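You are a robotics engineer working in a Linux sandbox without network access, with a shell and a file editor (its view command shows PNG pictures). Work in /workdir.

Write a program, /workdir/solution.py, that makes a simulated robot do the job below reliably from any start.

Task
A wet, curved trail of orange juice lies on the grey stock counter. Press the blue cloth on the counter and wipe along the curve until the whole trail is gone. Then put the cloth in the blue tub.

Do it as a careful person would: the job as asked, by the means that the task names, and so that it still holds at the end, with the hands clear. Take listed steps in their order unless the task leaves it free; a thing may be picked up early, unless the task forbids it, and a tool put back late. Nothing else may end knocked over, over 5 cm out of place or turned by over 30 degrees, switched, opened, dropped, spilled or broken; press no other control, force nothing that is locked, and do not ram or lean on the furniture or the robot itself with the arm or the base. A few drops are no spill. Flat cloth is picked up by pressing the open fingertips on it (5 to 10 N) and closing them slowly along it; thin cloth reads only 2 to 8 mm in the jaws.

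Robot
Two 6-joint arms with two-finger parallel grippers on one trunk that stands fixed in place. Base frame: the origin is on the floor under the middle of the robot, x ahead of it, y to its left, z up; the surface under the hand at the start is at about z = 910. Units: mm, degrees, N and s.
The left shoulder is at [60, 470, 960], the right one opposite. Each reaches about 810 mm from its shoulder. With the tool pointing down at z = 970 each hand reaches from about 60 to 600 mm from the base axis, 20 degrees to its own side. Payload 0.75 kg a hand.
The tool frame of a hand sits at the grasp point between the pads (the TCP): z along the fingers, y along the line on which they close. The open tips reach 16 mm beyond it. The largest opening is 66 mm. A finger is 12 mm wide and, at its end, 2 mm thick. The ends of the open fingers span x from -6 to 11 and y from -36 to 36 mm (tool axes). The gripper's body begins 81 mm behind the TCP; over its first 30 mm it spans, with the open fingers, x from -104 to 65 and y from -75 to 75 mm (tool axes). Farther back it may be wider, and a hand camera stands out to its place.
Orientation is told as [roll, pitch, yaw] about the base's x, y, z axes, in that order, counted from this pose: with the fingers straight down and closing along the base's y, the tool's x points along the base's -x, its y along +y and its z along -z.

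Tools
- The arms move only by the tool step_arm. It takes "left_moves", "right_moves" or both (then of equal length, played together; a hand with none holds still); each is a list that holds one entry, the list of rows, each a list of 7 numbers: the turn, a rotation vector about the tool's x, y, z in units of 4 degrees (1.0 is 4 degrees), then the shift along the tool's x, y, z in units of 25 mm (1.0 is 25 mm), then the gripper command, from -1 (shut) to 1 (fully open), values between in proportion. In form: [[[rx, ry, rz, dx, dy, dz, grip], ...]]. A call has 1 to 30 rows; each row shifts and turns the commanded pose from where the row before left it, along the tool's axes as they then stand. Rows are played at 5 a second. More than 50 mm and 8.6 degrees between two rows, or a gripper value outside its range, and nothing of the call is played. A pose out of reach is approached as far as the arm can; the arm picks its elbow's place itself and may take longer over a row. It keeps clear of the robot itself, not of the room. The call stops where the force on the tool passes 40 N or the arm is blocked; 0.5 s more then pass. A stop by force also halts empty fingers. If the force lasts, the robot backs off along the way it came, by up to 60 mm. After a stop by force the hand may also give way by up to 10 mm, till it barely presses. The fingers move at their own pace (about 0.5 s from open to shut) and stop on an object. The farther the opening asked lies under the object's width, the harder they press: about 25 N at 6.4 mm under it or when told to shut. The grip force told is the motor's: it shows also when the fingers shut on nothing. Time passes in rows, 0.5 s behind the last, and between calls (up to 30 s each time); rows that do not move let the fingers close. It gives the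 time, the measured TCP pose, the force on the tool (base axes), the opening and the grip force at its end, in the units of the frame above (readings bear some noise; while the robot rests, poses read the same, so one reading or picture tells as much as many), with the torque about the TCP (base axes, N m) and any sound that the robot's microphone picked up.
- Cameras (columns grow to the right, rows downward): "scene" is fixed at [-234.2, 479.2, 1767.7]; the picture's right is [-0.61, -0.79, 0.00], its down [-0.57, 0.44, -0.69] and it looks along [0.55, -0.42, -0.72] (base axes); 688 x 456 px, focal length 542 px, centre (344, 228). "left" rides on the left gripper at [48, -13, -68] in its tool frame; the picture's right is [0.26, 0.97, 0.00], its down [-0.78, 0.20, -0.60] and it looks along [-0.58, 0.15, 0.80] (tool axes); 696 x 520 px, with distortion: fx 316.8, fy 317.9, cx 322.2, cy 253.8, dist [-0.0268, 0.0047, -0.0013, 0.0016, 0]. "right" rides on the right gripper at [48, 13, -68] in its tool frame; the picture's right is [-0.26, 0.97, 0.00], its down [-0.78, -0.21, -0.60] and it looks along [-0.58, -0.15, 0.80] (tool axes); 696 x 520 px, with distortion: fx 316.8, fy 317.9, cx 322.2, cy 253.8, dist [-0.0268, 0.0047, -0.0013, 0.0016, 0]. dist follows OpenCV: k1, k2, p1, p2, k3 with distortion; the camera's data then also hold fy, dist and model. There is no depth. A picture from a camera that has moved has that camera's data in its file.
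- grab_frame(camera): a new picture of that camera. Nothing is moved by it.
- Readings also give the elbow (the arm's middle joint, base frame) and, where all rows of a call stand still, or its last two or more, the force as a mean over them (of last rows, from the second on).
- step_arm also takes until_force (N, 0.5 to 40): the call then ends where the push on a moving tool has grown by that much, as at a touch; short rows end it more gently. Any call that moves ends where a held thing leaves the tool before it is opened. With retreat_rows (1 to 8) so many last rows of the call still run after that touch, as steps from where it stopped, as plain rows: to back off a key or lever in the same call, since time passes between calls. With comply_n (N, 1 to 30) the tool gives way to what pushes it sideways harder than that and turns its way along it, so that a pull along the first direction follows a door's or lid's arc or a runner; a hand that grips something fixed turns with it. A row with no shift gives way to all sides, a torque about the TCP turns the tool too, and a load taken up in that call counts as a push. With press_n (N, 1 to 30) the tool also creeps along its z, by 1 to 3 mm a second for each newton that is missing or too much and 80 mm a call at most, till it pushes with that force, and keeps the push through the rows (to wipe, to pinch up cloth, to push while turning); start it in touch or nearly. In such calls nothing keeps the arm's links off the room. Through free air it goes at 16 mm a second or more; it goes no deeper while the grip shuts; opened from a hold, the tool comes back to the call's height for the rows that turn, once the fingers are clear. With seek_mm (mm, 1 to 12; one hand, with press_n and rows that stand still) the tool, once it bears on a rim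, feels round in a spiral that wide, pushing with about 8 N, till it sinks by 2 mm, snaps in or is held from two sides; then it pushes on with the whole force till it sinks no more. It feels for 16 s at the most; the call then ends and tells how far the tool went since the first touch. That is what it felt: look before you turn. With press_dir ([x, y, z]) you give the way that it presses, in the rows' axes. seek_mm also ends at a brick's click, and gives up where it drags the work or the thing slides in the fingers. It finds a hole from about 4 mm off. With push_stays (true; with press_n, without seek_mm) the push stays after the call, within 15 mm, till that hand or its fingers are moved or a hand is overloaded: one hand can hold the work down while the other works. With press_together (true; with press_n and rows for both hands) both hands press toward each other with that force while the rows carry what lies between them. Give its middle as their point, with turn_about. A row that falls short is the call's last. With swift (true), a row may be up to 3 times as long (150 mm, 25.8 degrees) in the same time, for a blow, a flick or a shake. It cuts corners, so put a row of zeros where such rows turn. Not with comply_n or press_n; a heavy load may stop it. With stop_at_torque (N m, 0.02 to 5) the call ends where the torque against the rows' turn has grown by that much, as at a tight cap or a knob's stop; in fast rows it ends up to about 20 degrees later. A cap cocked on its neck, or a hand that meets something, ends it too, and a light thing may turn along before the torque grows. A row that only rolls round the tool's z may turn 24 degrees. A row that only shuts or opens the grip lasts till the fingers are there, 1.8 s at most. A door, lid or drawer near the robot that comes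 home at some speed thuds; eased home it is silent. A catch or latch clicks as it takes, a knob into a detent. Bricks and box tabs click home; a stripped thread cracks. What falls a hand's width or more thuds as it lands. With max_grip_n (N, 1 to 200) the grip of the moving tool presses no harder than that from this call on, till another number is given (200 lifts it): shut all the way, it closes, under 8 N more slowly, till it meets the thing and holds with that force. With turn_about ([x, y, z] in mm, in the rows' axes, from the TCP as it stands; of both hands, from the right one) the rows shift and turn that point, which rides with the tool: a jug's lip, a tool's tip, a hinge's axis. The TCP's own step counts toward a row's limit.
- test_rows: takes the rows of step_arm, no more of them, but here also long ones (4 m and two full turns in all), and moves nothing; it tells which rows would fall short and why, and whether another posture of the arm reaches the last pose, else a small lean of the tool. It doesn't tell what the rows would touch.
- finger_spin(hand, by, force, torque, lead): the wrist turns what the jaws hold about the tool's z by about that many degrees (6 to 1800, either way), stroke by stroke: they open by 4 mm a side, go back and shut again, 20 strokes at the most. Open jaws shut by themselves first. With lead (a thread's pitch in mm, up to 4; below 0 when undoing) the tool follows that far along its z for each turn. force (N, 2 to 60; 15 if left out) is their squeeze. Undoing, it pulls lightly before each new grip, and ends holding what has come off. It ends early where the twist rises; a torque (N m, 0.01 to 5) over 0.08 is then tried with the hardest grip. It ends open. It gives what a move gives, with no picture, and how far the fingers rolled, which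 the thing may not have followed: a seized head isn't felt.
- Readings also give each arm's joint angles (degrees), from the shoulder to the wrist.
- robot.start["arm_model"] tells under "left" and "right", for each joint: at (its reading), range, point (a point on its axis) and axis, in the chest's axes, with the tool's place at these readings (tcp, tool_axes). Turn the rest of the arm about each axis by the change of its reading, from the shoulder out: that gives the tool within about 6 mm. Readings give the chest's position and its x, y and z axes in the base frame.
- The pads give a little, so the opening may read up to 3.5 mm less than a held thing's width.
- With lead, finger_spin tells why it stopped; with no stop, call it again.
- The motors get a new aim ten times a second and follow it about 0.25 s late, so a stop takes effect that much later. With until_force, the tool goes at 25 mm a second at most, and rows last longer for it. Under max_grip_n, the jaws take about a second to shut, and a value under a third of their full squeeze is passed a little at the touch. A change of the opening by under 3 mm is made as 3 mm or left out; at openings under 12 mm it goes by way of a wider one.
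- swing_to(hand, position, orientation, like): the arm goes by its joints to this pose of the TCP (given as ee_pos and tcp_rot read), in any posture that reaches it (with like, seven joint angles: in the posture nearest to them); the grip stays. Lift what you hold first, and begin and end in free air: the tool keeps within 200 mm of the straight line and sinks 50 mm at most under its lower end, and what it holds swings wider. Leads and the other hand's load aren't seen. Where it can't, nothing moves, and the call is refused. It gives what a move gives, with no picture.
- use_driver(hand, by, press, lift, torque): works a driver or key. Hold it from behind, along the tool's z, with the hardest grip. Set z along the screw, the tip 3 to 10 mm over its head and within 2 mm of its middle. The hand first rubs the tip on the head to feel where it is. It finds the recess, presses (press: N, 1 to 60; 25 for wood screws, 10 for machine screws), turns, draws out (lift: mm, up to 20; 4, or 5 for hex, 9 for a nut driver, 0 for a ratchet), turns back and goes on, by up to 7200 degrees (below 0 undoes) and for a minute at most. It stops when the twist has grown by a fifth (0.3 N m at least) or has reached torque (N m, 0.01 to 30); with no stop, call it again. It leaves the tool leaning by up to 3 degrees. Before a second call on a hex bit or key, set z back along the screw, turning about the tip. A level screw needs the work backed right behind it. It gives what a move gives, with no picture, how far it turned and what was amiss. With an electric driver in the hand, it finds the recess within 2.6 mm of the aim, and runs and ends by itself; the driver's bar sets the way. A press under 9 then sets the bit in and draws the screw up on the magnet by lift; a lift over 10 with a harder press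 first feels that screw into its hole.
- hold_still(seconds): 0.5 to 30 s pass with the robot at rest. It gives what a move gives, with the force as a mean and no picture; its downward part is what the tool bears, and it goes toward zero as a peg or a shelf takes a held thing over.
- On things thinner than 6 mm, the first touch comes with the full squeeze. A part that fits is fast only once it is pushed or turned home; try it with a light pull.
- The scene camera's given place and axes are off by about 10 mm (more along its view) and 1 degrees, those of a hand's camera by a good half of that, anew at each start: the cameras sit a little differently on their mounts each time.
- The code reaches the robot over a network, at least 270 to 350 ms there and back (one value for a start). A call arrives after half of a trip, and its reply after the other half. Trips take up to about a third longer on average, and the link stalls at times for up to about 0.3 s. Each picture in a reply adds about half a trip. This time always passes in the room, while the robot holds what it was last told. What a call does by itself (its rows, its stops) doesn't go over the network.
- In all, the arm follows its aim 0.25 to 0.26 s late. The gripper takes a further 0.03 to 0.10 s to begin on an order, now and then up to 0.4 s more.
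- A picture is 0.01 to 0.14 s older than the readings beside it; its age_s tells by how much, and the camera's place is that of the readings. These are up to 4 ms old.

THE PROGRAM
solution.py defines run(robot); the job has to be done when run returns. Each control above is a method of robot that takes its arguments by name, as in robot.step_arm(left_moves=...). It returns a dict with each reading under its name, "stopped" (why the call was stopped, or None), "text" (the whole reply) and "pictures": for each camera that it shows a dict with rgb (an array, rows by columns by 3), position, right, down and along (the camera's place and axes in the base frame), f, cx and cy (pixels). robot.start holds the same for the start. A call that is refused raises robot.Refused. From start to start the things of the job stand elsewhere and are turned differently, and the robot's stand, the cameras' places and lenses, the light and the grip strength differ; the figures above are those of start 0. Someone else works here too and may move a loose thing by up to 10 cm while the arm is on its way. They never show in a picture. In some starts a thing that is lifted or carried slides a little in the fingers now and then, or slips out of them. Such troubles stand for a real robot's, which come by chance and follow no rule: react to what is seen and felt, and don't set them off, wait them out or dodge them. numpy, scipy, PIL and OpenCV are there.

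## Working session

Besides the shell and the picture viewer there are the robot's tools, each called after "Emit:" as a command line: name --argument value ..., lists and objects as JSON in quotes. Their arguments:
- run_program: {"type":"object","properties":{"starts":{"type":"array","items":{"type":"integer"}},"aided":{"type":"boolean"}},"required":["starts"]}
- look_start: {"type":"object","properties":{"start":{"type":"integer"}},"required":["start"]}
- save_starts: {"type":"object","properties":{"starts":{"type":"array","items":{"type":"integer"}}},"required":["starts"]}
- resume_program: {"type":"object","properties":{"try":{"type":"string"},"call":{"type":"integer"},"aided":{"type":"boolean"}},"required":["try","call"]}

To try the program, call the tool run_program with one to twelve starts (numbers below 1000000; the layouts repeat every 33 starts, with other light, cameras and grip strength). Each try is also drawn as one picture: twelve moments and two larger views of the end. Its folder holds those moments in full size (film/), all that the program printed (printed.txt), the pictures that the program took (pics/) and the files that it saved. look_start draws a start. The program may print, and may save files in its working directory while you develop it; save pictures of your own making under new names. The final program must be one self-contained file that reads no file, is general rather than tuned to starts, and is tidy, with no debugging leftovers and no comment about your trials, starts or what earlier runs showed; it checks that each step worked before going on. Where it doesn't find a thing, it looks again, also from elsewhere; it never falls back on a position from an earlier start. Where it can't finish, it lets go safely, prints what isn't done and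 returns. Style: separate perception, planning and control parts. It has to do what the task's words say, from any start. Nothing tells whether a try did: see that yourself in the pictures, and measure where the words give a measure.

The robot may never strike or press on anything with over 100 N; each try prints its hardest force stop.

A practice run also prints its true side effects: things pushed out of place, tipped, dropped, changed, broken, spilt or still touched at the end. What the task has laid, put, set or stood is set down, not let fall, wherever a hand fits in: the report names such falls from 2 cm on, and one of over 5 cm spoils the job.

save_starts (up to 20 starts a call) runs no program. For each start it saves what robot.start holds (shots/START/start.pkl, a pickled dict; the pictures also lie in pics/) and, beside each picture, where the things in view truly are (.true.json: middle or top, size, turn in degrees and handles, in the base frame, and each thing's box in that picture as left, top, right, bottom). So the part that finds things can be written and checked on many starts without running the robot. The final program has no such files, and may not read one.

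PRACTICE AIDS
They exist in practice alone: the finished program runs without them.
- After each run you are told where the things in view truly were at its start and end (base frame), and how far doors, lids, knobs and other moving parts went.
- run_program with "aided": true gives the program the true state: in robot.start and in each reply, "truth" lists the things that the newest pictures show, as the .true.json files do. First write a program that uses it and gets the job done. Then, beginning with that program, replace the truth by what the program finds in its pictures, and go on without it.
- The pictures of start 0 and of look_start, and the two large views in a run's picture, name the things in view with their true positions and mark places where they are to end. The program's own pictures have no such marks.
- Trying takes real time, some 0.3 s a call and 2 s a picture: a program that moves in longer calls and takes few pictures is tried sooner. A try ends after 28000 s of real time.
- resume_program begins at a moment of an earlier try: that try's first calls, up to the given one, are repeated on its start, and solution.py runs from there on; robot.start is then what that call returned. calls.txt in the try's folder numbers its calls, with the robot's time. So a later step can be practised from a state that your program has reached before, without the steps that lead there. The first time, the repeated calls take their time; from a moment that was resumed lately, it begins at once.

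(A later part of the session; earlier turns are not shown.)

View /workdir/pics/m0.png

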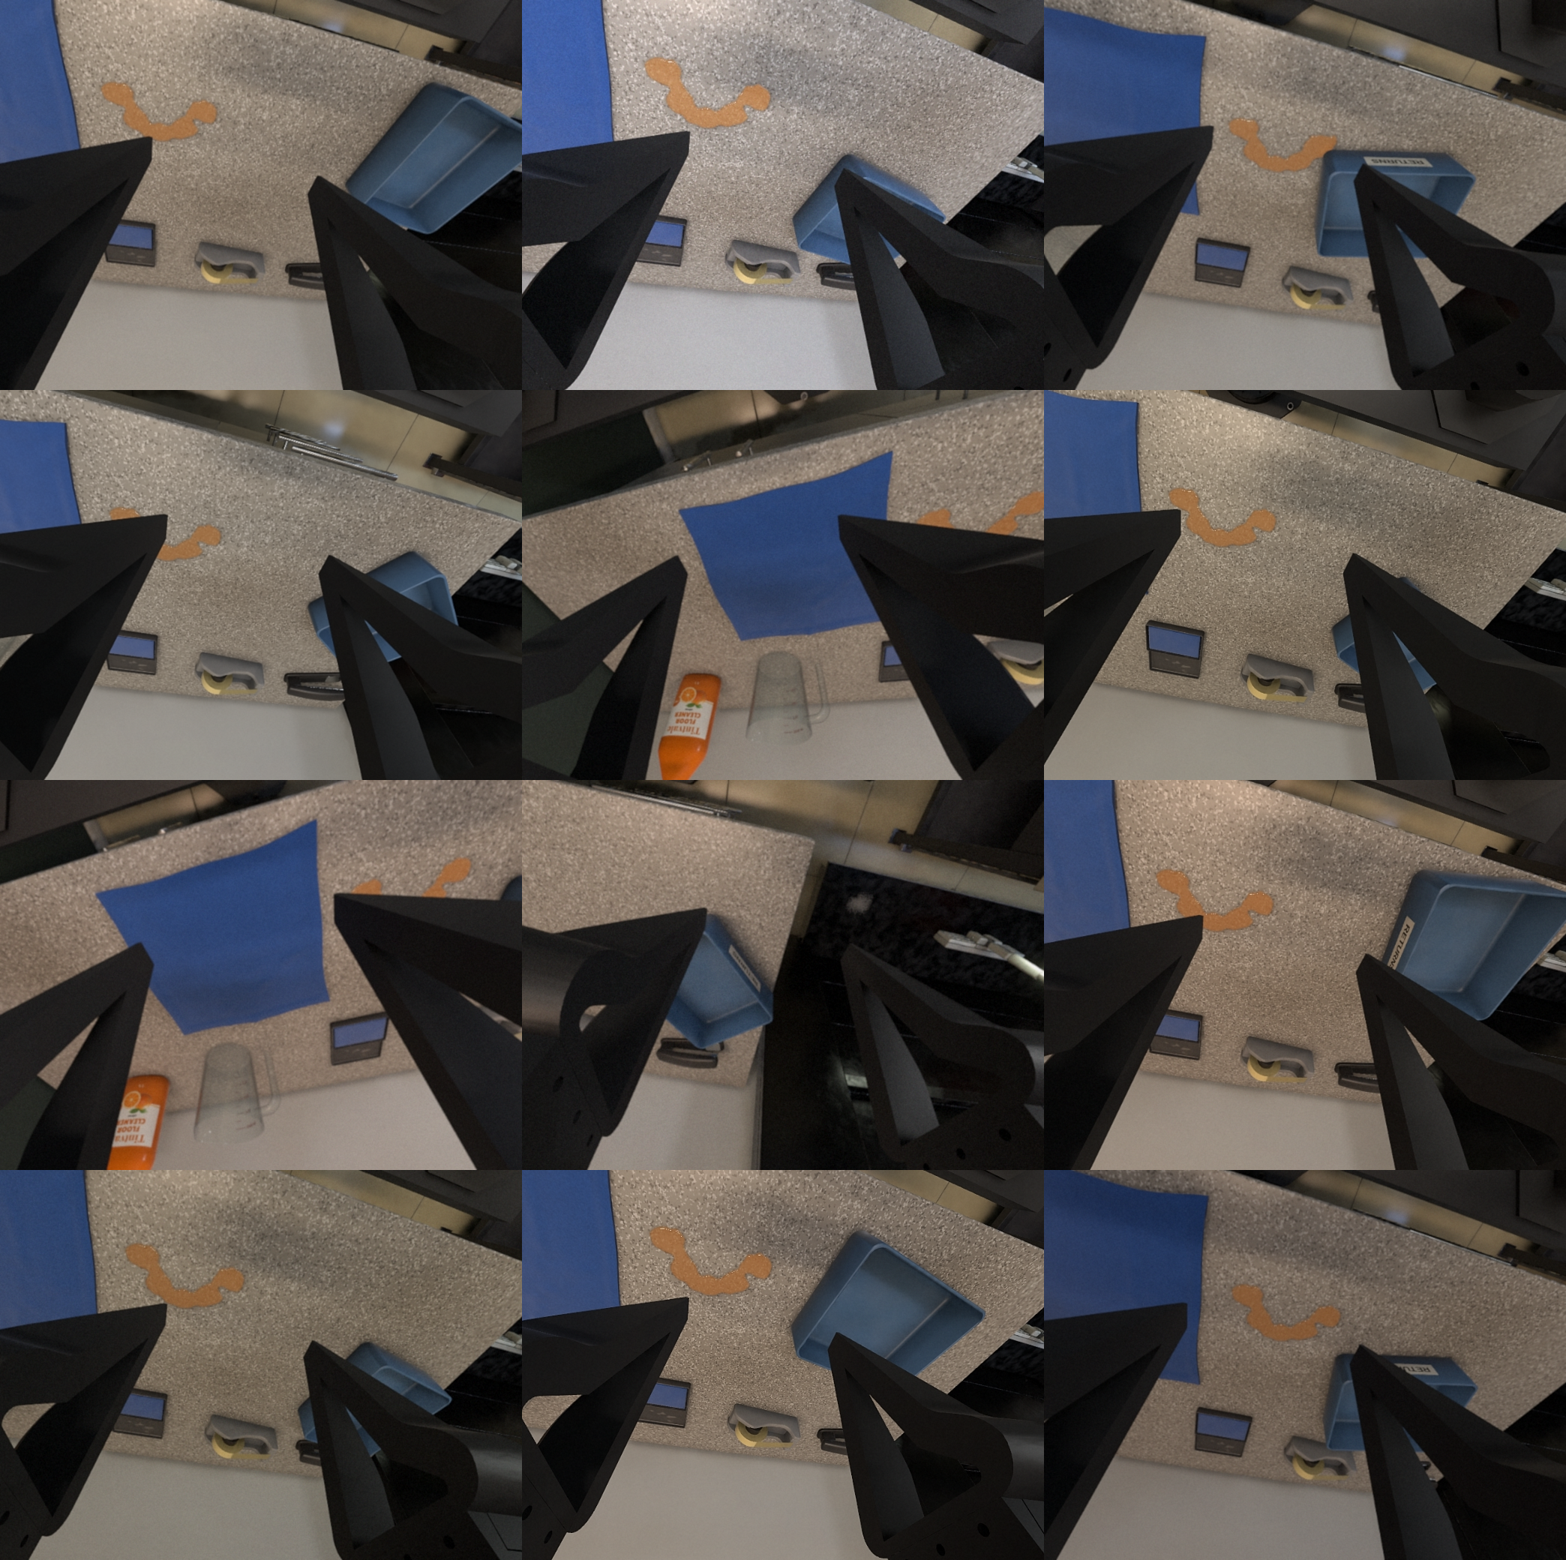

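```bash
mkdir -p /workdir/dev; cd /workdir; cat > dev/lib0.py <<'EOF'
import numpy as np, cv2, time
from scipy.spatial.transform import Rotation as Rot
np.set_printoptions(precision=1, suppress=True, linewidth=200)
R0 = np.diag([-1., 1., -1.])
def rpy2R(r): return Rot.from_euler('xyz', r, degrees=True).as_matrix() @ R0
def R2rpy(R): return Rot.from_matrix(R @ R0.T).as_euler('xyz', degrees=True)
SH = {'left': np.array([60, 470, 960.]), 'right': np.array([60, -470, 960.])}
def orient(side, p, tilt=0., yaw=None):
    d = np.asarray(p[:2], float) - SH[side][:2]
    az = np.degrees(np.arctan2(d[1], d[0]))
    if yaw is None: yaw = az
    ax = np.array([np.sin(np.radians(az)), -np.cos(np.radians(az)), 0])
    return Rot.from_rotvec(ax * np.radians(tilt)).as_matrix() @ rpy2R([0, 0, yaw])
class Arm:
    def __init__(s, robot, side):
        s.robot, s.side = robot, side
        s.r = robot.start; s.grip = 1. if robot.start[side+'_gripper_width']>30 else -1.
        s.sync()
    def sync(s): s.cp, s.cR = s.p.copy(), s.R.copy()
    @property
    def p(s): return np.array(s.r[s.side + '_ee_pos'], float)
    @property
    def R(s): return rpy2R(s.r[s.side + '_tcp_rot'])
    def show(s, tag=''):
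        r, k = s.r, s.side
        print(f"{tag} t={r['t']} {k} p={s.p} cmd={s.cp} rpy={r[k+'_tcp_rot']} crpy={R2rpy(s.cR)} F={r[k+'_contact_force']} w={r[k+'_gripper_width']} gf={r[k+'_gripper_force']} stop={r['stopped']}")
    def rows(s, way, step=30., turn=7., grip=None):
        rows = []; p, R = s.cp, s.cR
        for q, Q in way:
            q = np.asarray(q, float)
            rv = Rot.from_matrix(R.T @ Q).as_rotvec()
            n = max(1, int(np.ceil(max(np.linalg.norm(q - p) / step, np.degrees(np.linalg.norm(rv)) / turn))))
            d = (q - p) / n
            for i in range(n):
                rows.append([*(np.degrees(rv) / n / 4), *(R.T @ d / 25), s.grip])
                R = R @ Rot.from_rotvec(rv / n).as_matrix()
            p = q
        s.cp, s.cR = p, R
        return [[float(v) for v in r] for r in rows]
    def send(s, rows, **kw):
        for i in range(0, len(rows), 30):
            s.r = s.robot.step_arm(**{s.side + '_moves': [rows[i:i + 30]]}, **kw)
            if s.r['stopped']: break
        return s.r
    def go(s, p, R=None, step=30., **kw):
        return s.send(s.rows([(p, s.cR if R is None else R)], step), **kw)
    def still(s, n=2, **kw): return s.send([[0.] * 6 + [s.grip]] * n, **kw)
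    def close(s, n=10, to=-1., **kw):
        g = np.linspace(s.grip, to, n + 1)[1:]; s.grip = to
        return s.send([[0.] * 6 + [float(v)] for v in g] + [[0.] * 6 + [to]] * 2, **kw)
def truth(r, name):
    for t in r.get('truth', []) if isinstance(r.get('truth'), list) else r.get('truth', {}).get('things', []):
        if t['name'] == name: return t
EOF
cat > dev/e1.py <<'EOF'
def run(robot):
    print(robot.start['truth'])
    c = np.array(truth(robot.start, 'microfibre cloth')['centre'])
    A = Arm(robot, 'right'); L = Arm(robot, 'left')
    L.go([300, 420, 1150], orient('left', [300, 420])); L.show('park')
    print(L.r['text']); print(L.r.keys(), L.r['pictures'].keys())
    A.go([c[0], c[1], 1000], orient('right', c)); A.show('above')
    for i in range(3):
        A.still(); A.show('still')
    A.go([c[0], c[1], 950]); A.show('low')
    A.go([c[0], c[1], 900], step=4, until_force=6); A.show('touch'); print(A.r['text'])
    A.still(); A.show('still')
    A.still(8, press_n=7); A.show('press'); print(A.r['text'])
    A.close(12, press_n=7); A.show('closed'); print(A.r['text'])
    robot.grab_frame(camera='scene')
    A.sync()
    A.go([c[0], c[1], 1000]); A.show('up')
    A.go([c[0], c[1], 1160], orient('right', c, 20)); A.show('up')
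    A.still(3); A.show('up')
    r = robot.grab_frame(camera='scene'); print(r.get('truth'))
    r = robot.grab_frame(camera='right')
    t=[330, 0]
    A.go([*t, 1160], orient('right', t, 30)); A.show('over')
    A.go([*t, 940], orient('right', t, 0), step=15); A.show('down')
    A.close(4, 1.); A.show('open')
    A.go([*t, 1020], orient('right', t, 10)); A.show('up')
    A.go([300,-300,1150], orient('right', [300,-300], 0)); A.show('up')
    r = robot.grab_frame(camera='scene'); print(r.get('truth'))
EOF
cat dev/lib0.py dev/e1.py > solution.py
```

```text
(no output)
```

Emit:
run_program --starts '[0]' --aided true

```text
start 0: the program ran to its end; ended at 46 s after 22 calls; force stops 0; side effects: cloth was laid on the spill, not wiped over it; picture: runs/002_start0/film.png
truly, at the start (base frame, mm): microfibre cloth middle [401.0, -171.0, 913.0], its own corners [[248.0, -30.0, 913.0], [260.0, -314.0, 913.0], [546.0, -307.0, 913.0], [534.0, -23.0, 915.0]], 100% lying open; returns tub middle [395.0, 428.0, 945.0], turned 14.0 degrees; lid middle [680.0, -450.0, 1149.0], turned -100.0 degrees; cleaner bottle middle [680.0, -450.0, 1034.0], turned -100.0 degrees; tape dispenser middle [670.0, 250.0, 946.0], turned -96.0 degrees; measuring jug middle [640.0, -230.0, 982.0], turned 110.0 degrees
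truly, at the end (base frame, mm): microfibre cloth middle [322.0, -7.0, 935.0], its own corners [[273.0, 30.0, 913.0], [290.0, -55.0, 915.0], [379.0, -7.0, 912.0], [407.0, 8.0, 916.0]], 22% lying open; returns tub middle [395.0, 428.0, 945.0], turned 14.0 degrees; measuring jug middle [640.0, -230.0, 982.0], turned 110.0 degrees; lid middle [680.0, -450.0, 1149.0], turned -100.0 degrees; top stock counter drawer middle [468.0, 358.0, 779.0], slid to 0.0 (shut 0.0, open 475.0); cleaner bottle middle [680.0, -450.0, 1034.0], turned -100.0 degrees; stapler arm middle [680.0, 469.0, 951.0], turned to -0.0 degrees (shut 0.0, open 9.0); stapler middle [680.0, 470.0, 926.0], turned -78.0 degrees
truly, parts that move: top stock counter drawer slides from 0 (shut) to 475 (open) mm: 0 at the start, 0 to 0 on the way, 0 at the end; stapler arm turns from 0 (shut) to 9 (open) degrees: -0 at the start, -0 to -0 on the way, -0 at the end; left stock counter cupboard door turns from 0 (shut) to 94 (open) degrees: 0 at the start, 0 to 0 on the way, 0 at the end
0, 509.0, 966.0]], 'moves': 'turns', 'axis': [-0.98, -0.21, 0.0], 'pivot': [692.0, 412.0, 934.0], 'now': -0.0, 'shut_open': [0.0, 9.0]}, {'name': 'stapler', 'centre': [680.0, 470.0, 926.0], 'size': [150.0, 38.0, 32.0], 'yaw': -78.0, 'tilt': 0, 'foot_top_z': [910.0, 942.0]}]
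over t=34.5 right p=[ 327.6   -0.8 1150.9] cmd=[ 330.    0. 1160.] rpy=[0.4, -28.2, 59.7] crpy=[  0.  -30.   60.1] F=[-10.5, -18.5, -13.0] w=4.2 gf=24.5 stop=None
down t=38.3 right p=[325.4   0.3 941. ] cmd=[330.   0. 940.] rpy=[0.3, 0.2, 60.4] crpy=[ 0.   0.  60.1] F=[-11.9, -21.5, 0.2] w=4.2 gf=24.7 stop=None
open t=40.5 right p=[324.6   1.4 940.3] cmd=[330.   0. 940.] rpy=[0.4, 0.4, 60.4] crpy=[ 0.   0.  60.1] F=[-12.7, -21.2, -0.9] w=65.1 gf=0.0 stop=None
up t=41.9 right p=[326.3   3.1 993. ] cmd=[ 330.    0. 1020.] rpy=[0.1, -6.5, 60.4] crpy=[  0.  -10.   60.1] F=[7.8, 15.3, 1.6] w=65.8 gf=0.1 stop=None
up t=44.9 right p=[ 303.4 -291.9 1143.2] cmd=[ 300. -300. 1150.] rpy=[-0.1, 1.4, 35.7] crpy=[ 0.   0.  35.3] F=[9.7, 8.2, 7.5] w=65.8 gf=0.1 stop=None
[{'name': 'microfibre cloth', 'centre': [322.0, -7.0, 935.0], 'corners': [[407.0, 8.0, 916.0], [380.0, 48.0, 913.0], [239.0, 8.0, 919.0], [244.0, -91.0, 914.0]], 'top_z': 985.0, 'own_corners': [[273.0, 30.0, 913.0], [290.0, -55.0, 915.0], [379.0, -7.0, 912.0], [407.0, 8.0, 916.0]], 'lies_open': 0.22}, {'name': 'returns tub', 'centre': [395.0, 428.0, 945.0], 'size': [200.0, 170.0, 70.0], 'yaw': 14.0, 'tilt': 0, 'foot_top_z': [910.0, 980.0]}, {'name': 'measuring jug', 'centre': [640.0, -230.0, 982.0], 'size': [173.0, 120.0, 145.0], 'yaw': 110.0, 'tilt': 0, 'foot_top_z': [910.0, 1055.0], 'handles': [[613.0, -154.0, 990.0]]}, {'name': 'lid', 'centre': [680.0, -450.0, 1149.0], 'size': [40.0, 40.0, 24.0], 'yaw': -100.0, 'tilt': 0, 'foot_top_z': [1137.0, 1161.0]}, {'name': 'top stock counter drawer', 'centre': [468.0, 358.0, 779.0], 'handles': [[222.0, 358.0, 796.0]], 'moves': 'slides', 'axis': [-1.0, 0.0, 0.0], 'now': 0.0, 'shut_open': [0.0, 475.0]}, {'name': 'cleaner bottle', 'centre': [680.0, -450.0, 1034.0], 'size': [100.0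, 62.0, 248.0], 'yaw': -100.0, 'tilt': 0, 'foot_top_z': [910.0, 1158.0]}, {'name': 'stapler arm', 'centre': [680.0, 469.0, 951.0], 'handles': [[672.0, 509.0, 966.0]], 'moves': 'turns', 'axis': [-0.98, -0.21, 0.0], 'pivot': [692.0, 412.0, 934.0], 'now': -0.0, 'shut_open': [0.0, 9.0]}, {'name': 'stapler', 'centre': [680.0, 470.0, 926.0], 'size': [150.0, 38.0, 32.0], 'yaw': -78.0, 'tilt': 0, 'foot_top_z': [910.0, 942.0]}]
```

```bash
cd /workdir; ls runs/002_start0 runs/002_start0/*/; cut -c1-330 runs/002_start0/printed.txt | grep -v "^\[{" | grep -v "^left_\|^chest"; head -5 runs/002_start0/calls.txt | cut -c1-200
```

```text
runs/002_start0:
calls.txt
film
film.png
pics
printed.txt
solution.py

runs/002_start0/film/:
00_0s.png
01_6s.png
02_13s.png
03_26s.png
04_26s.png
05_31s.png
06_31s.png
07_32s.png
08_38s.png
09_45s.png
10_45s.png
11_46s.png

runs/002_start0/pics/:
000_left.json
000_left.png
000_right.json
000_right.png
000_scene.json
000_scene.png
014_scene.json
014_scene.png
019_scene.json
019_scene.png
020_right.json
020_right.png
028_scene.json
028_scene.png
park t=2.3 left p=[ 301.7  418.8 1148.1] cmd=[ 300.  420. 1150.] rpy=[-0.6, 0.5, -11.8] crpy=[  0.    0.  -11.8] F=[11.5, -3.3, 8.8] w=66.1 gf=0.0 stop=None
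t: 2.3
right_ee_pos: [300.4, -470.6, 1157.4]
right_tcp_rot: [-0.2, 0.5, -0.2]
right_contact_force: [-0.5, 0.0, 0.5]
right_moment: [-0.01, 0.04, 0.0]
right_gripper_width: 66.1
right_gripper_force: 0.1
right_joint angles: [0.0, -19.2, 0.0, 90.9, -0.2, 108.9, 0.1]
right_elbow: [18.0, -470.1, 1263.2]
left joints allow a turn about the tool's z of: [170.0, -170.0]
dict_keys(['stopped', 'text', 't', 'left_ee_pos', 'left_tcp_rot', 'left_contact_force', 'left_moment', 'left_gripper_width', 'left_gripper_force', 'left_joint angles', 'left_elbow', 'right_ee_pos', 'right_tcp_rot', 'right_contact_force', 'right_moment', 'right_gripper_width', 'right_gripper_force', 'right_joint angles', 'right_e
above t=5.5 right p=[ 400.2 -174.5 1000.1] cmd=[ 401. -171. 1000.] rpy=[-0.5, 0.8, 40.8] crpy=[ 0.   0.  41.2] F=[-13.2, -11.1, -4.4] w=66.1 gf=0.0 stop=None
still t=6.7 right p=[ 400.6 -174.   999.5] cmd=[ 401. -171. 1000.] rpy=[-0.5, 0.8, 40.8] crpy=[ 0.   0.  41.2] F=[-12.2, -12.1, -3.8] w=66.1 gf=0.0 stop=None
still t=8.0 right p=[ 400.6 -174.   999.5] cmd=[ 401. -171. 1000.] rpy=[-0.5, 0.8, 40.8] crpy=[ 0.   0.  41.2] F=[-12.0, -11.2, -5.4] w=66.1 gf=0.0 stop=None
still t=9.2 right p=[ 400.6 -174.   999.6] cmd=[ 401. -171. 1000.] rpy=[-0.5, 0.8, 40.8] crpy=[ 0.   0.  41.2] F=[-13.0, -12.0, -4.9] w=66.1 gf=0.1 stop=None
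low t=10.4 right p=[ 403.5 -171.4  954.3] cmd=[ 401. -171.  950.] rpy=[-0.5, -0.1, 41.0] crpy=[ 0.   0.  41.2] F=[1.8, 2.6, 5.7] w=66.1 gf=0.0 stop=None
touch t=13.0 right p=[ 402.7 -172.   929.8] cmd=[ 401. -171.  900.] rpy=[-0.5, -0.1, 41.3] crpy=[ 0.   0.  41.2] F=[-6.0, -4.8, -1.4] w=66.1 gf=0.0 stop=stopped in row 9 (right hand): the force on the tool changed by as much as was asked; the commanded pose now lies on the row's line, as far along as the tool got
t: 13.0
right_ee_pos: [402.7, -172.0, 929.8]
right_tcp_rot: [-0.5, -0.1, 41.3]
right_contact_force: [-6.0, -4.8, -1.4]
right_moment: [0.21, -0.38, -0.01]
right_gripper_width: 66.1
right_gripper_force: 0.0
right_joint angles: [41.2, 21.8, 0.0, 85.0, -0.5, 73.2, 0.0]
right_elbow: [185.0, -359.9, 1216.1]
right joints allow a turn about the tool's z of: [170.0, -170.0]
stopped in row 9 (right hand): the force on the tool changed by as much as was asked; the commanded pose now lies on the row's line, as far along as the tool got
still t=14.2 right p=[ 401.7 -173.   931.4] cmd=[ 401. -171.  900.] rpy=[-0.5, 0.4, 41.3] crpy=[ 0.   0.  41.2] F=[-10.1, -9.2, -2.7] w=66.1 gf=0.1 stop=None
press t=16.6 right p=[ 404.4 -170.9  929.2] cmd=[ 401. -171.  900.] rpy=[-0.5, -0.6, 41.0] crpy=[ 0.   0.  41.2] F=[2.6, 2.1, 12.1] w=65.8 gf=0.0 stop=None
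t: 16.6
right_ee_pos: [404.4, -170.9, 929.2]
right_tcp_rot: [-0.5, -0.6, 41.0]
right_contact_force: [2.6, 2.1, 12.1]
right_mean force: [1.49, 1.02, 9.69]
right_moment: [-0.26, -0.09, -0.14]
right_gripper_width: 65.8
right_gripper_force: 0.0
right_joint angles: [41.2, 21.9, 0.0, 85.0, -0.6, 72.6, 0.3]
right_elbow: [185.8, -360.0, 1216.1]
right joints allow a turn about the tool's z of: [170.0, -170.0]
closed t=25.9 right p=[ 406.1 -171.8  927.9] cmd=[ 401. -171.  900.] rpy=[-0.6, -0.9, 40.9] crpy=[ 0.   0.  41.2] F=[9.5, 5.4, 13.7] w=4.5 gf=24.8 stop=None
t: 25.9
right_ee_pos: [406.1, -171.8, 927.9]
right_tcp_rot: [-0.6, -0.9, 40.9]
right_contact_force: [9.5, 5.4, 13.7]
right_mean force: [8.23, 5.28, 12.79]
right_moment: [-0.04, 0.32, 0.0]
right_gripper_width: 4.5
right_gripper_force: 24.8
right_joint angles: [41.0, 21.9, 0.0, 85.3, -0.7, 71.9, 0.3]
right_elbow: [185.8, -360.0, 1216.1]
right joints allow a turn about the tool's z of: [170.0, -170.0]
up t=27.8 right p=[ 397.9 -171.2  977.6] cmd=[ 401. -171. 1000.] rpy=[-0.7, 1.9, 41.1] crpy=[-0.6 -0.9 40.9] F=[0.8, -0.3, -8.6] w=4.2 gf=25.2 stop=None
up t=30.0 right p=[ 403.6 -165.3 1139.4] cmd=[ 401. -171. 1160.] rpy=[0.1, -17.0, 41.2] crpy=[  0.  -20.   41.2] F=[0.1, -1.4, -9.5] w=4.2 gf=24.5 stop=None
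up t=31.4 right p=[ 403.5 -165.  1140.5] cmd=[ 401. -171. 1160.] rpy=[0.1, -17.1, 41.3] crpy=[  0.  -20.   41.2] F=[-0.9, -0.7, -9.7] w=4.2 gf=25.0 stop=None
over t=34.5 right p=[ 327.6   -0.8 1150.9] cmd=[ 330.    0. 1160.] rpy=[0.4, -28.2, 59.7] crpy=[  0.  -30.   60.1] F=[-10.5, -18.5, -13.0] w=4.2 gf=24.5 stop=None
down t=38.3 right p=[325.4   0.3 941. ] cmd=[330.   0. 940.] rpy=[0.3, 0.2, 60.4] crpy=[ 0.   0.  60.1] F=[-11.9, -21.5, 0.2] w=4.2 gf=24.7 stop=None
open t=40.5 right p=[324.6   1.4 940.3] cmd=[330.   0. 940.] rpy=[0.4, 0.4, 60.4] crpy=[ 0.   0.  60.1] F=[-12.7, -21.2, -0.9] w=65.1 gf=0.0 stop=None
up t=41.9 right p=[326.3   3.1 993. ] cmd=[ 330.    0. 1020.] rpy=[0.1, -6.5, 60.4] crpy=[  0.  -10.   60.1] F=[7.8, 15.3, 1.6] w=65.8 gf=0.1 stop=None
up t=44.9 right p=[ 303.4 -291.9 1143.2] cmd=[ 300. -300. 1150.] rpy=[-0.1, 1.4, 35.7] crpy=[ 0.   0.  35.3] F=[9.7, 8.2, 7.5] w=65.8 gf=0.1 stop=None
1 2.3 s step_arm
2 5.5 s step_arm
3 6.7 s step_arm
4 8.0 s step_arm
5 9.2 s step_arm
```

View /workdir/runs/002_start0/film.png

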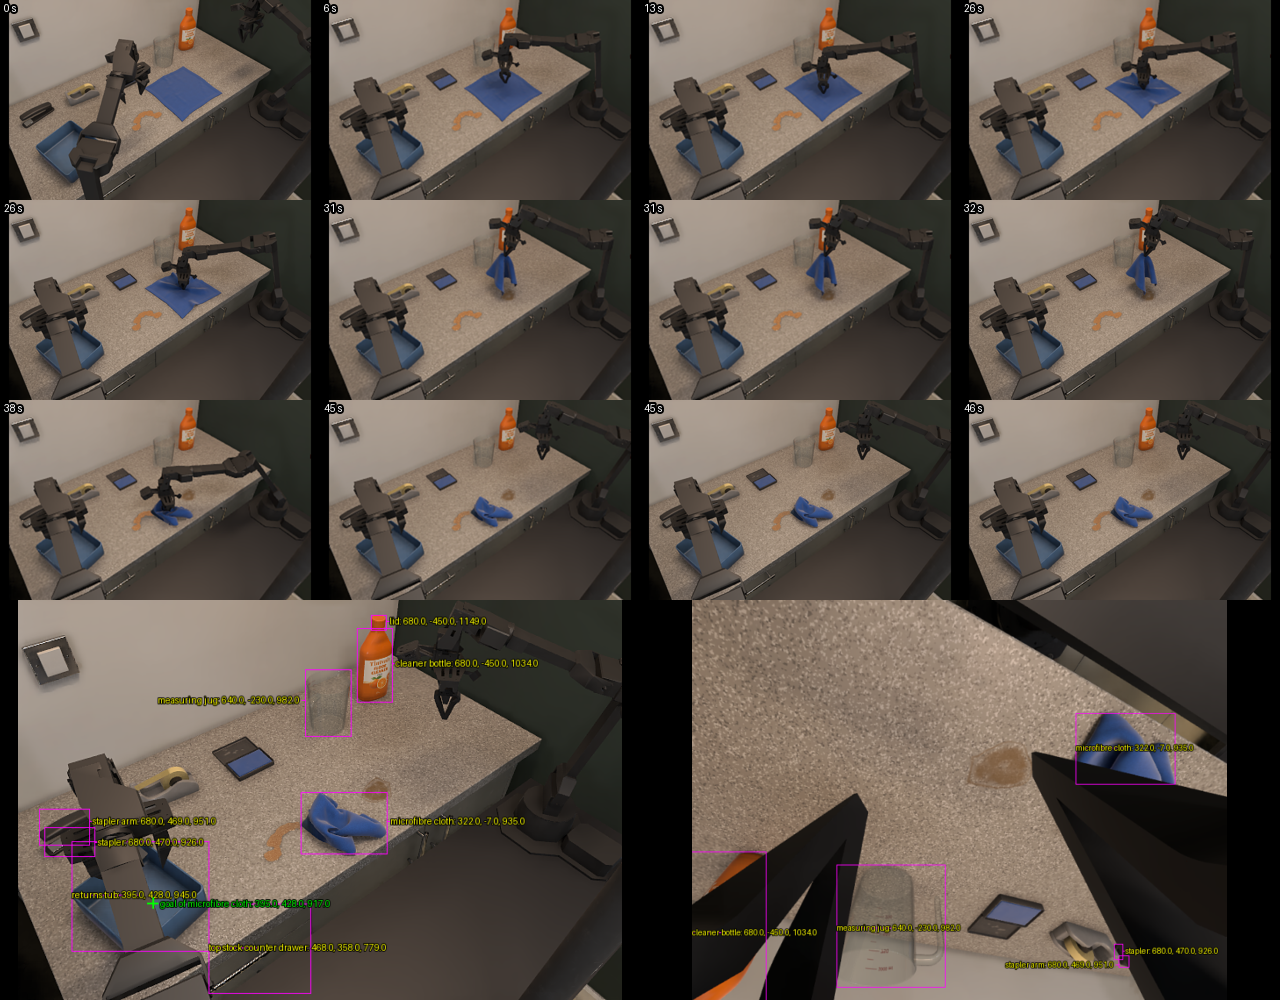

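```bash
cd /workdir; python3 -c "
from PIL import Image
W=Image.new('RGB',(696*2,456+520))
d='runs/002_start0/pics/'
W.paste(Image.open(d+'014_scene.png'),(0,0));W.paste(Image.open(d+'019_scene.png'),(696,0));W.paste(Image.open(d+'020_right.png'),(0,456));W.paste(Image.open(d+'028_scene.png').crop((230,150,460,320)).resize((690,510),Image.LANCZOS),(696,456))
W.save('pics/m0.png')"; grep "^\[{" runs/002_start0/printed.txt | cut -c1-420
```

```text
[{'name': 'microfibre cloth', 'centre': [401.0, -171.0, 913.0], 'corners': [[546.0, -307.0, 913.0], [534.0, -23.0, 915.0], [248.0, -30.0, 913.0], [260.0, -314.0, 913.0]], 'top_z': 916.0, 'own_corners': [[248.0, -30.0, 913.0], [260.0, -314.0, 913.0], [546.0, -307.0, 913.0], [534.0, -23.0, 915.0]], 'lies_open': 1.0}, {'name': 'returns tub', 'centre': [395.0, 428.0, 945.0], 'size': [200.0, 170.0, 70.0], 'yaw': 14.0, 'ti
[{'name': 'microfibre cloth', 'centre': [409.0, -167.0, 1041.0], 'corners': [[462.0, -213.0, 1008.0], [462.0, -109.0, 1016.0], [347.0, -115.0, 986.0], [328.0, -188.0, 997.0]], 'top_z': 1137.0, 'own_corners': [[354.0, -138.0, 933.0], [356.0, -212.0, 950.0], [439.0, -179.0, 962.0], [472.0, -178.0, 961.0]], 'lies_open': 0.17}, {'name': 'returns tub', 'centre': [395.0, 428.0, 945.0], 'size': [200.0, 170.0, 70.0], 'yaw': 
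[{'name': 'microfibre cloth', 'centre': [322.0, -7.0, 935.0], 'corners': [[407.0, 8.0, 916.0], [380.0, 48.0, 913.0], [239.0, 8.0, 919.0], [244.0, -91.0, 914.0]], 'top_z': 985.0, 'own_corners': [[273.0, 30.0, 913.0], [290.0, -55.0, 915.0], [379.0, -7.0, 912.0], [407.0, 8.0, 916.0]], 'lies_open': 0.22}, {'name': 'returns tub', 'centre': [395.0, 428.0, 945.0], 'size': [200.0, 170.0, 70.0], 'yaw': 14.0, 'tilt': 0, 'foot_
```

View /workdir/pics/m0.png

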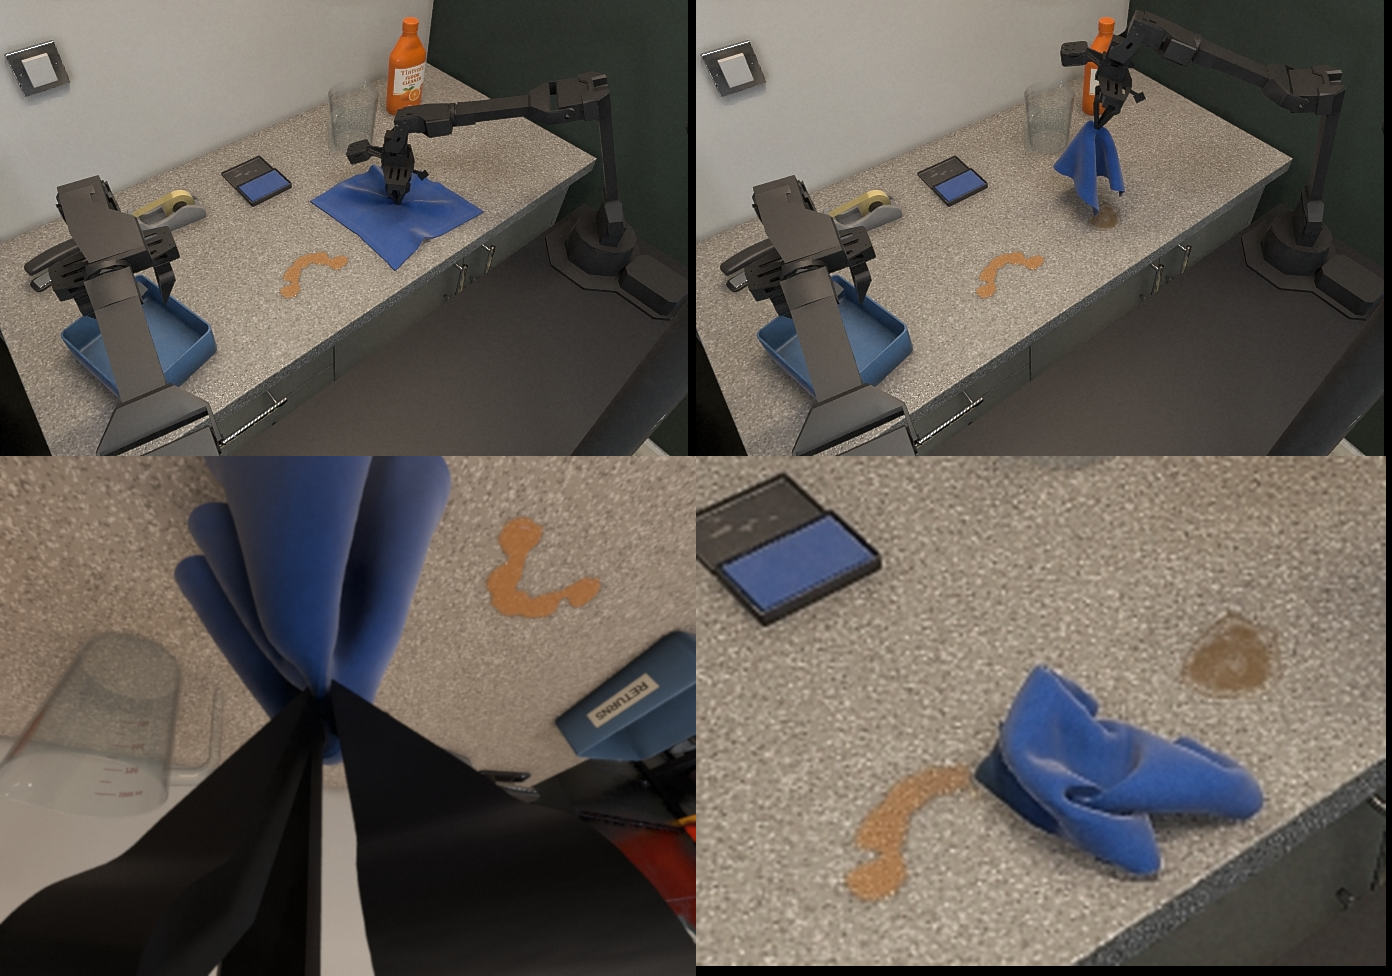

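```bash
cd /workdir; cat > dev/cam.py <<'EOF'
import numpy as np, cv2, pickle, json
def project(pic, P):
    d = np.asarray(P, float) - np.asarray(pic['position'], float)
    z = d @ np.asarray(pic['along']); zz=np.maximum(z,1e-3)
    x = d @ np.asarray(pic['right']) / zz; y = d @ np.asarray(pic['down']) / zz
    ok = (z>1)&(x*x+y*y<3)
    if pic.get('dist') is not None:
        k1,k2,p1,p2,k3 = pic['dist']; r2=x*x+y*y; g=1+k1*r2+k2*r2**2+k3*r2**3
        x,y = x*g+2*p1*x*y+p2*(r2+2*x*x), y*g+p1*(r2+2*y*y)+2*p2*x*y
    u=pic['cx']+pic['f']*x; v=pic['cy']+pic.get('fy',pic['f'])*y
    return np.where(ok,u,-1e4), np.where(ok,v,-1e4)
X0,X1,Y0,Y1,S=150,850,-650,800,2.
def ortho(pic,z=910.):
    xs=np.arange(X0,X1,S); ys=np.arange(Y0,Y1,S)
    P=np.stack([*np.meshgrid(xs,ys,indexing='ij'),np.full((len(xs),len(ys)),z)],-1)
    u,v=project(pic,P)
    return cv2.remap(pic['rgb'],u.astype('f4'),v.astype('f4'),cv2.INTER_LINEAR)
def load(n):
    s=pickle.load(open(f'/workdir/shots/{n}/start.pkl','rb')); th={}
    for c in ['scene','left','right']:
        for t in json.load(open(f'/workdir/shots/{n}/pics/000_{c}.true.json'))['things']: th[t['name']]=t
    return s,th
def px(p): return (int(round((p[1]-Y0)/S)),int(round((p[0]-X0)/S)))
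def tubc(t):
    a=np.radians(t['yaw']); R=np.array([[np.cos(a),-np.sin(a)],[np.sin(a),np.cos(a)]])
    return np.array([[1,1],[1,-1],[-1,-1],[-1,1]])*np.array(t['size'][:2])/2@R.T+t['centre'][:2]
EOF
cat > dev/v1.py <<'EOF'
from cam import *
rows=[]
for n in [0,5,14,17,18]:
    s,th=load(n); row=[]
    for c in ['scene','left','right']:
        o=ortho(s['pictures'][c]).copy()
        cv2.polylines(o,[np.array([px(p) for p in th['microfibre cloth']['corners']])],True,(0,255,0))
        cv2.polylines(o,[np.array([px(p) for p in tubc(th['returns tub'])])],True,(255,0,0))
        for y in range(-600,800,100):
            for x in range(200,850,100): cv2.circle(o,px((x,y)),1 if y else 2,(255,255,0),-1)
        row.append(o[:,50:680])
    rows.append(np.hstack(row))
cv2.imwrite('/workdir/pics/m0.png',np.vstack(rows)[...,::-1])
EOF
cd dev; python3 v1.py
```

```text
(no output)
```

View /workdir/pics/m0.png

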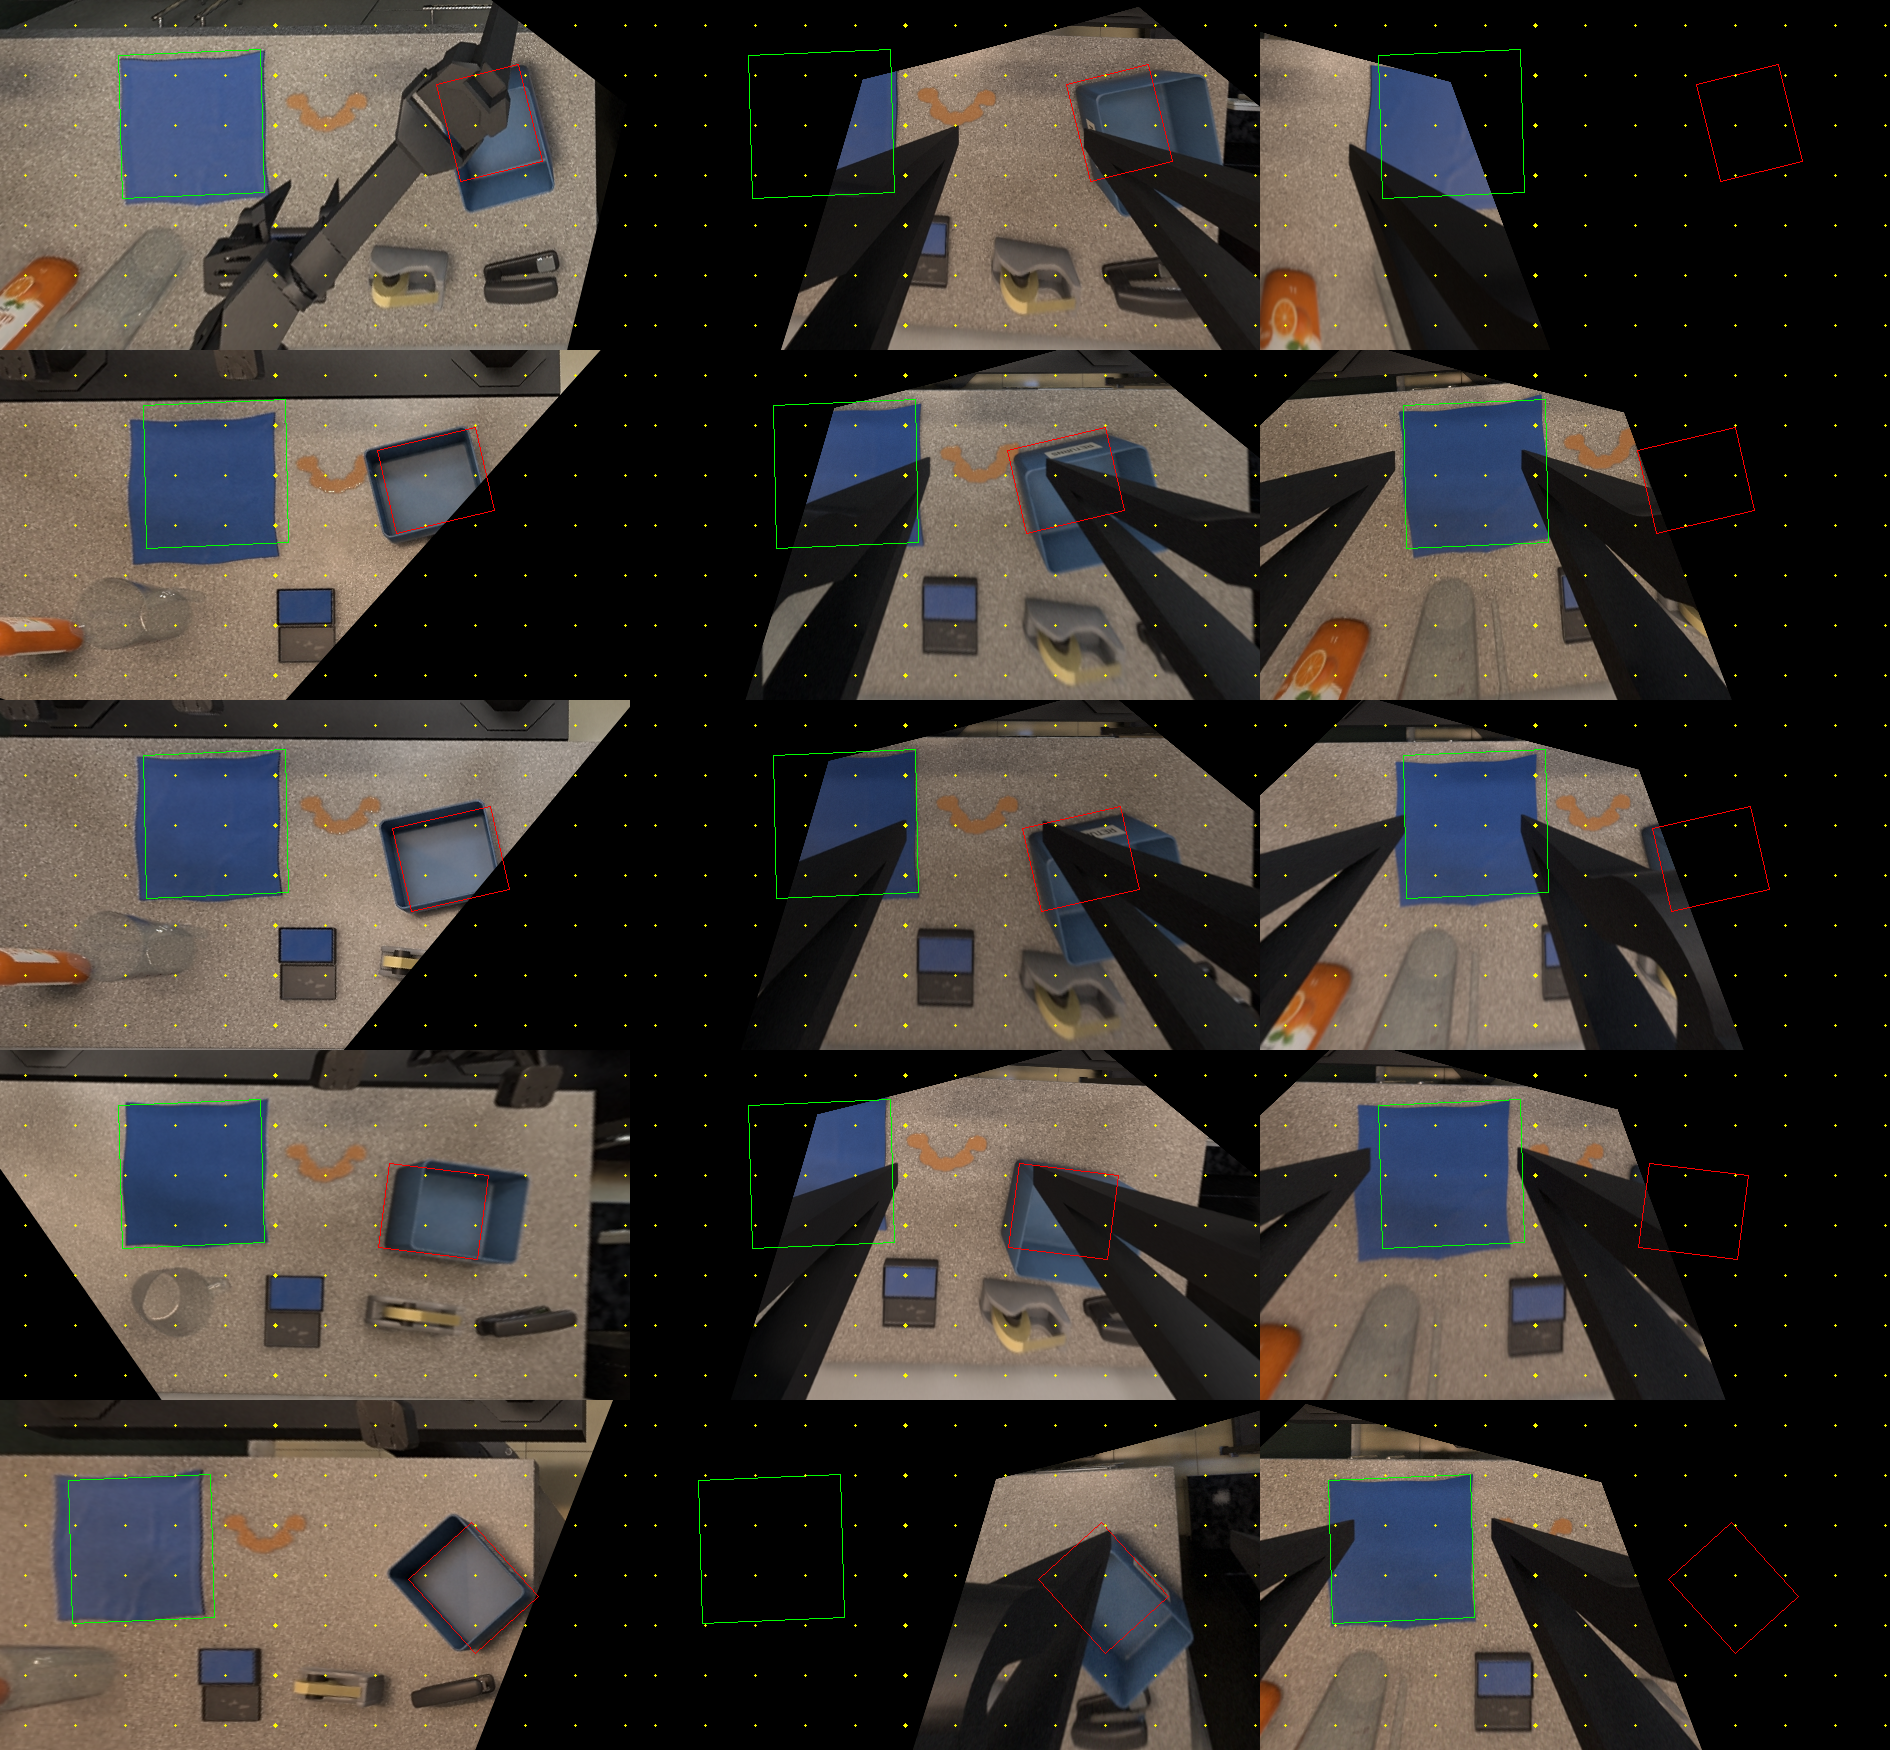

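```bash
cd /workdir; python3 -c "
from PIL import Image
W=Image.new('RGB',(1500,500))
W.paste(Image.open('shots/5/pics/000_scene.png').crop((310,270,435,395)).resize((500,500),Image.LANCZOS),(0,0))
W.paste(Image.open('shots/5/pics/000_left.png').crop((280,130,446,296)).resize((500,500),Image.LANCZOS),(500,0))
W.paste(Image.open('shots/5/pics/000_right.png').crop((530,30,696,196)).resize((500,500),Image.LANCZOS),(1000,0))
W.save('pics/m0.png')"
```

```text
(no output)
```

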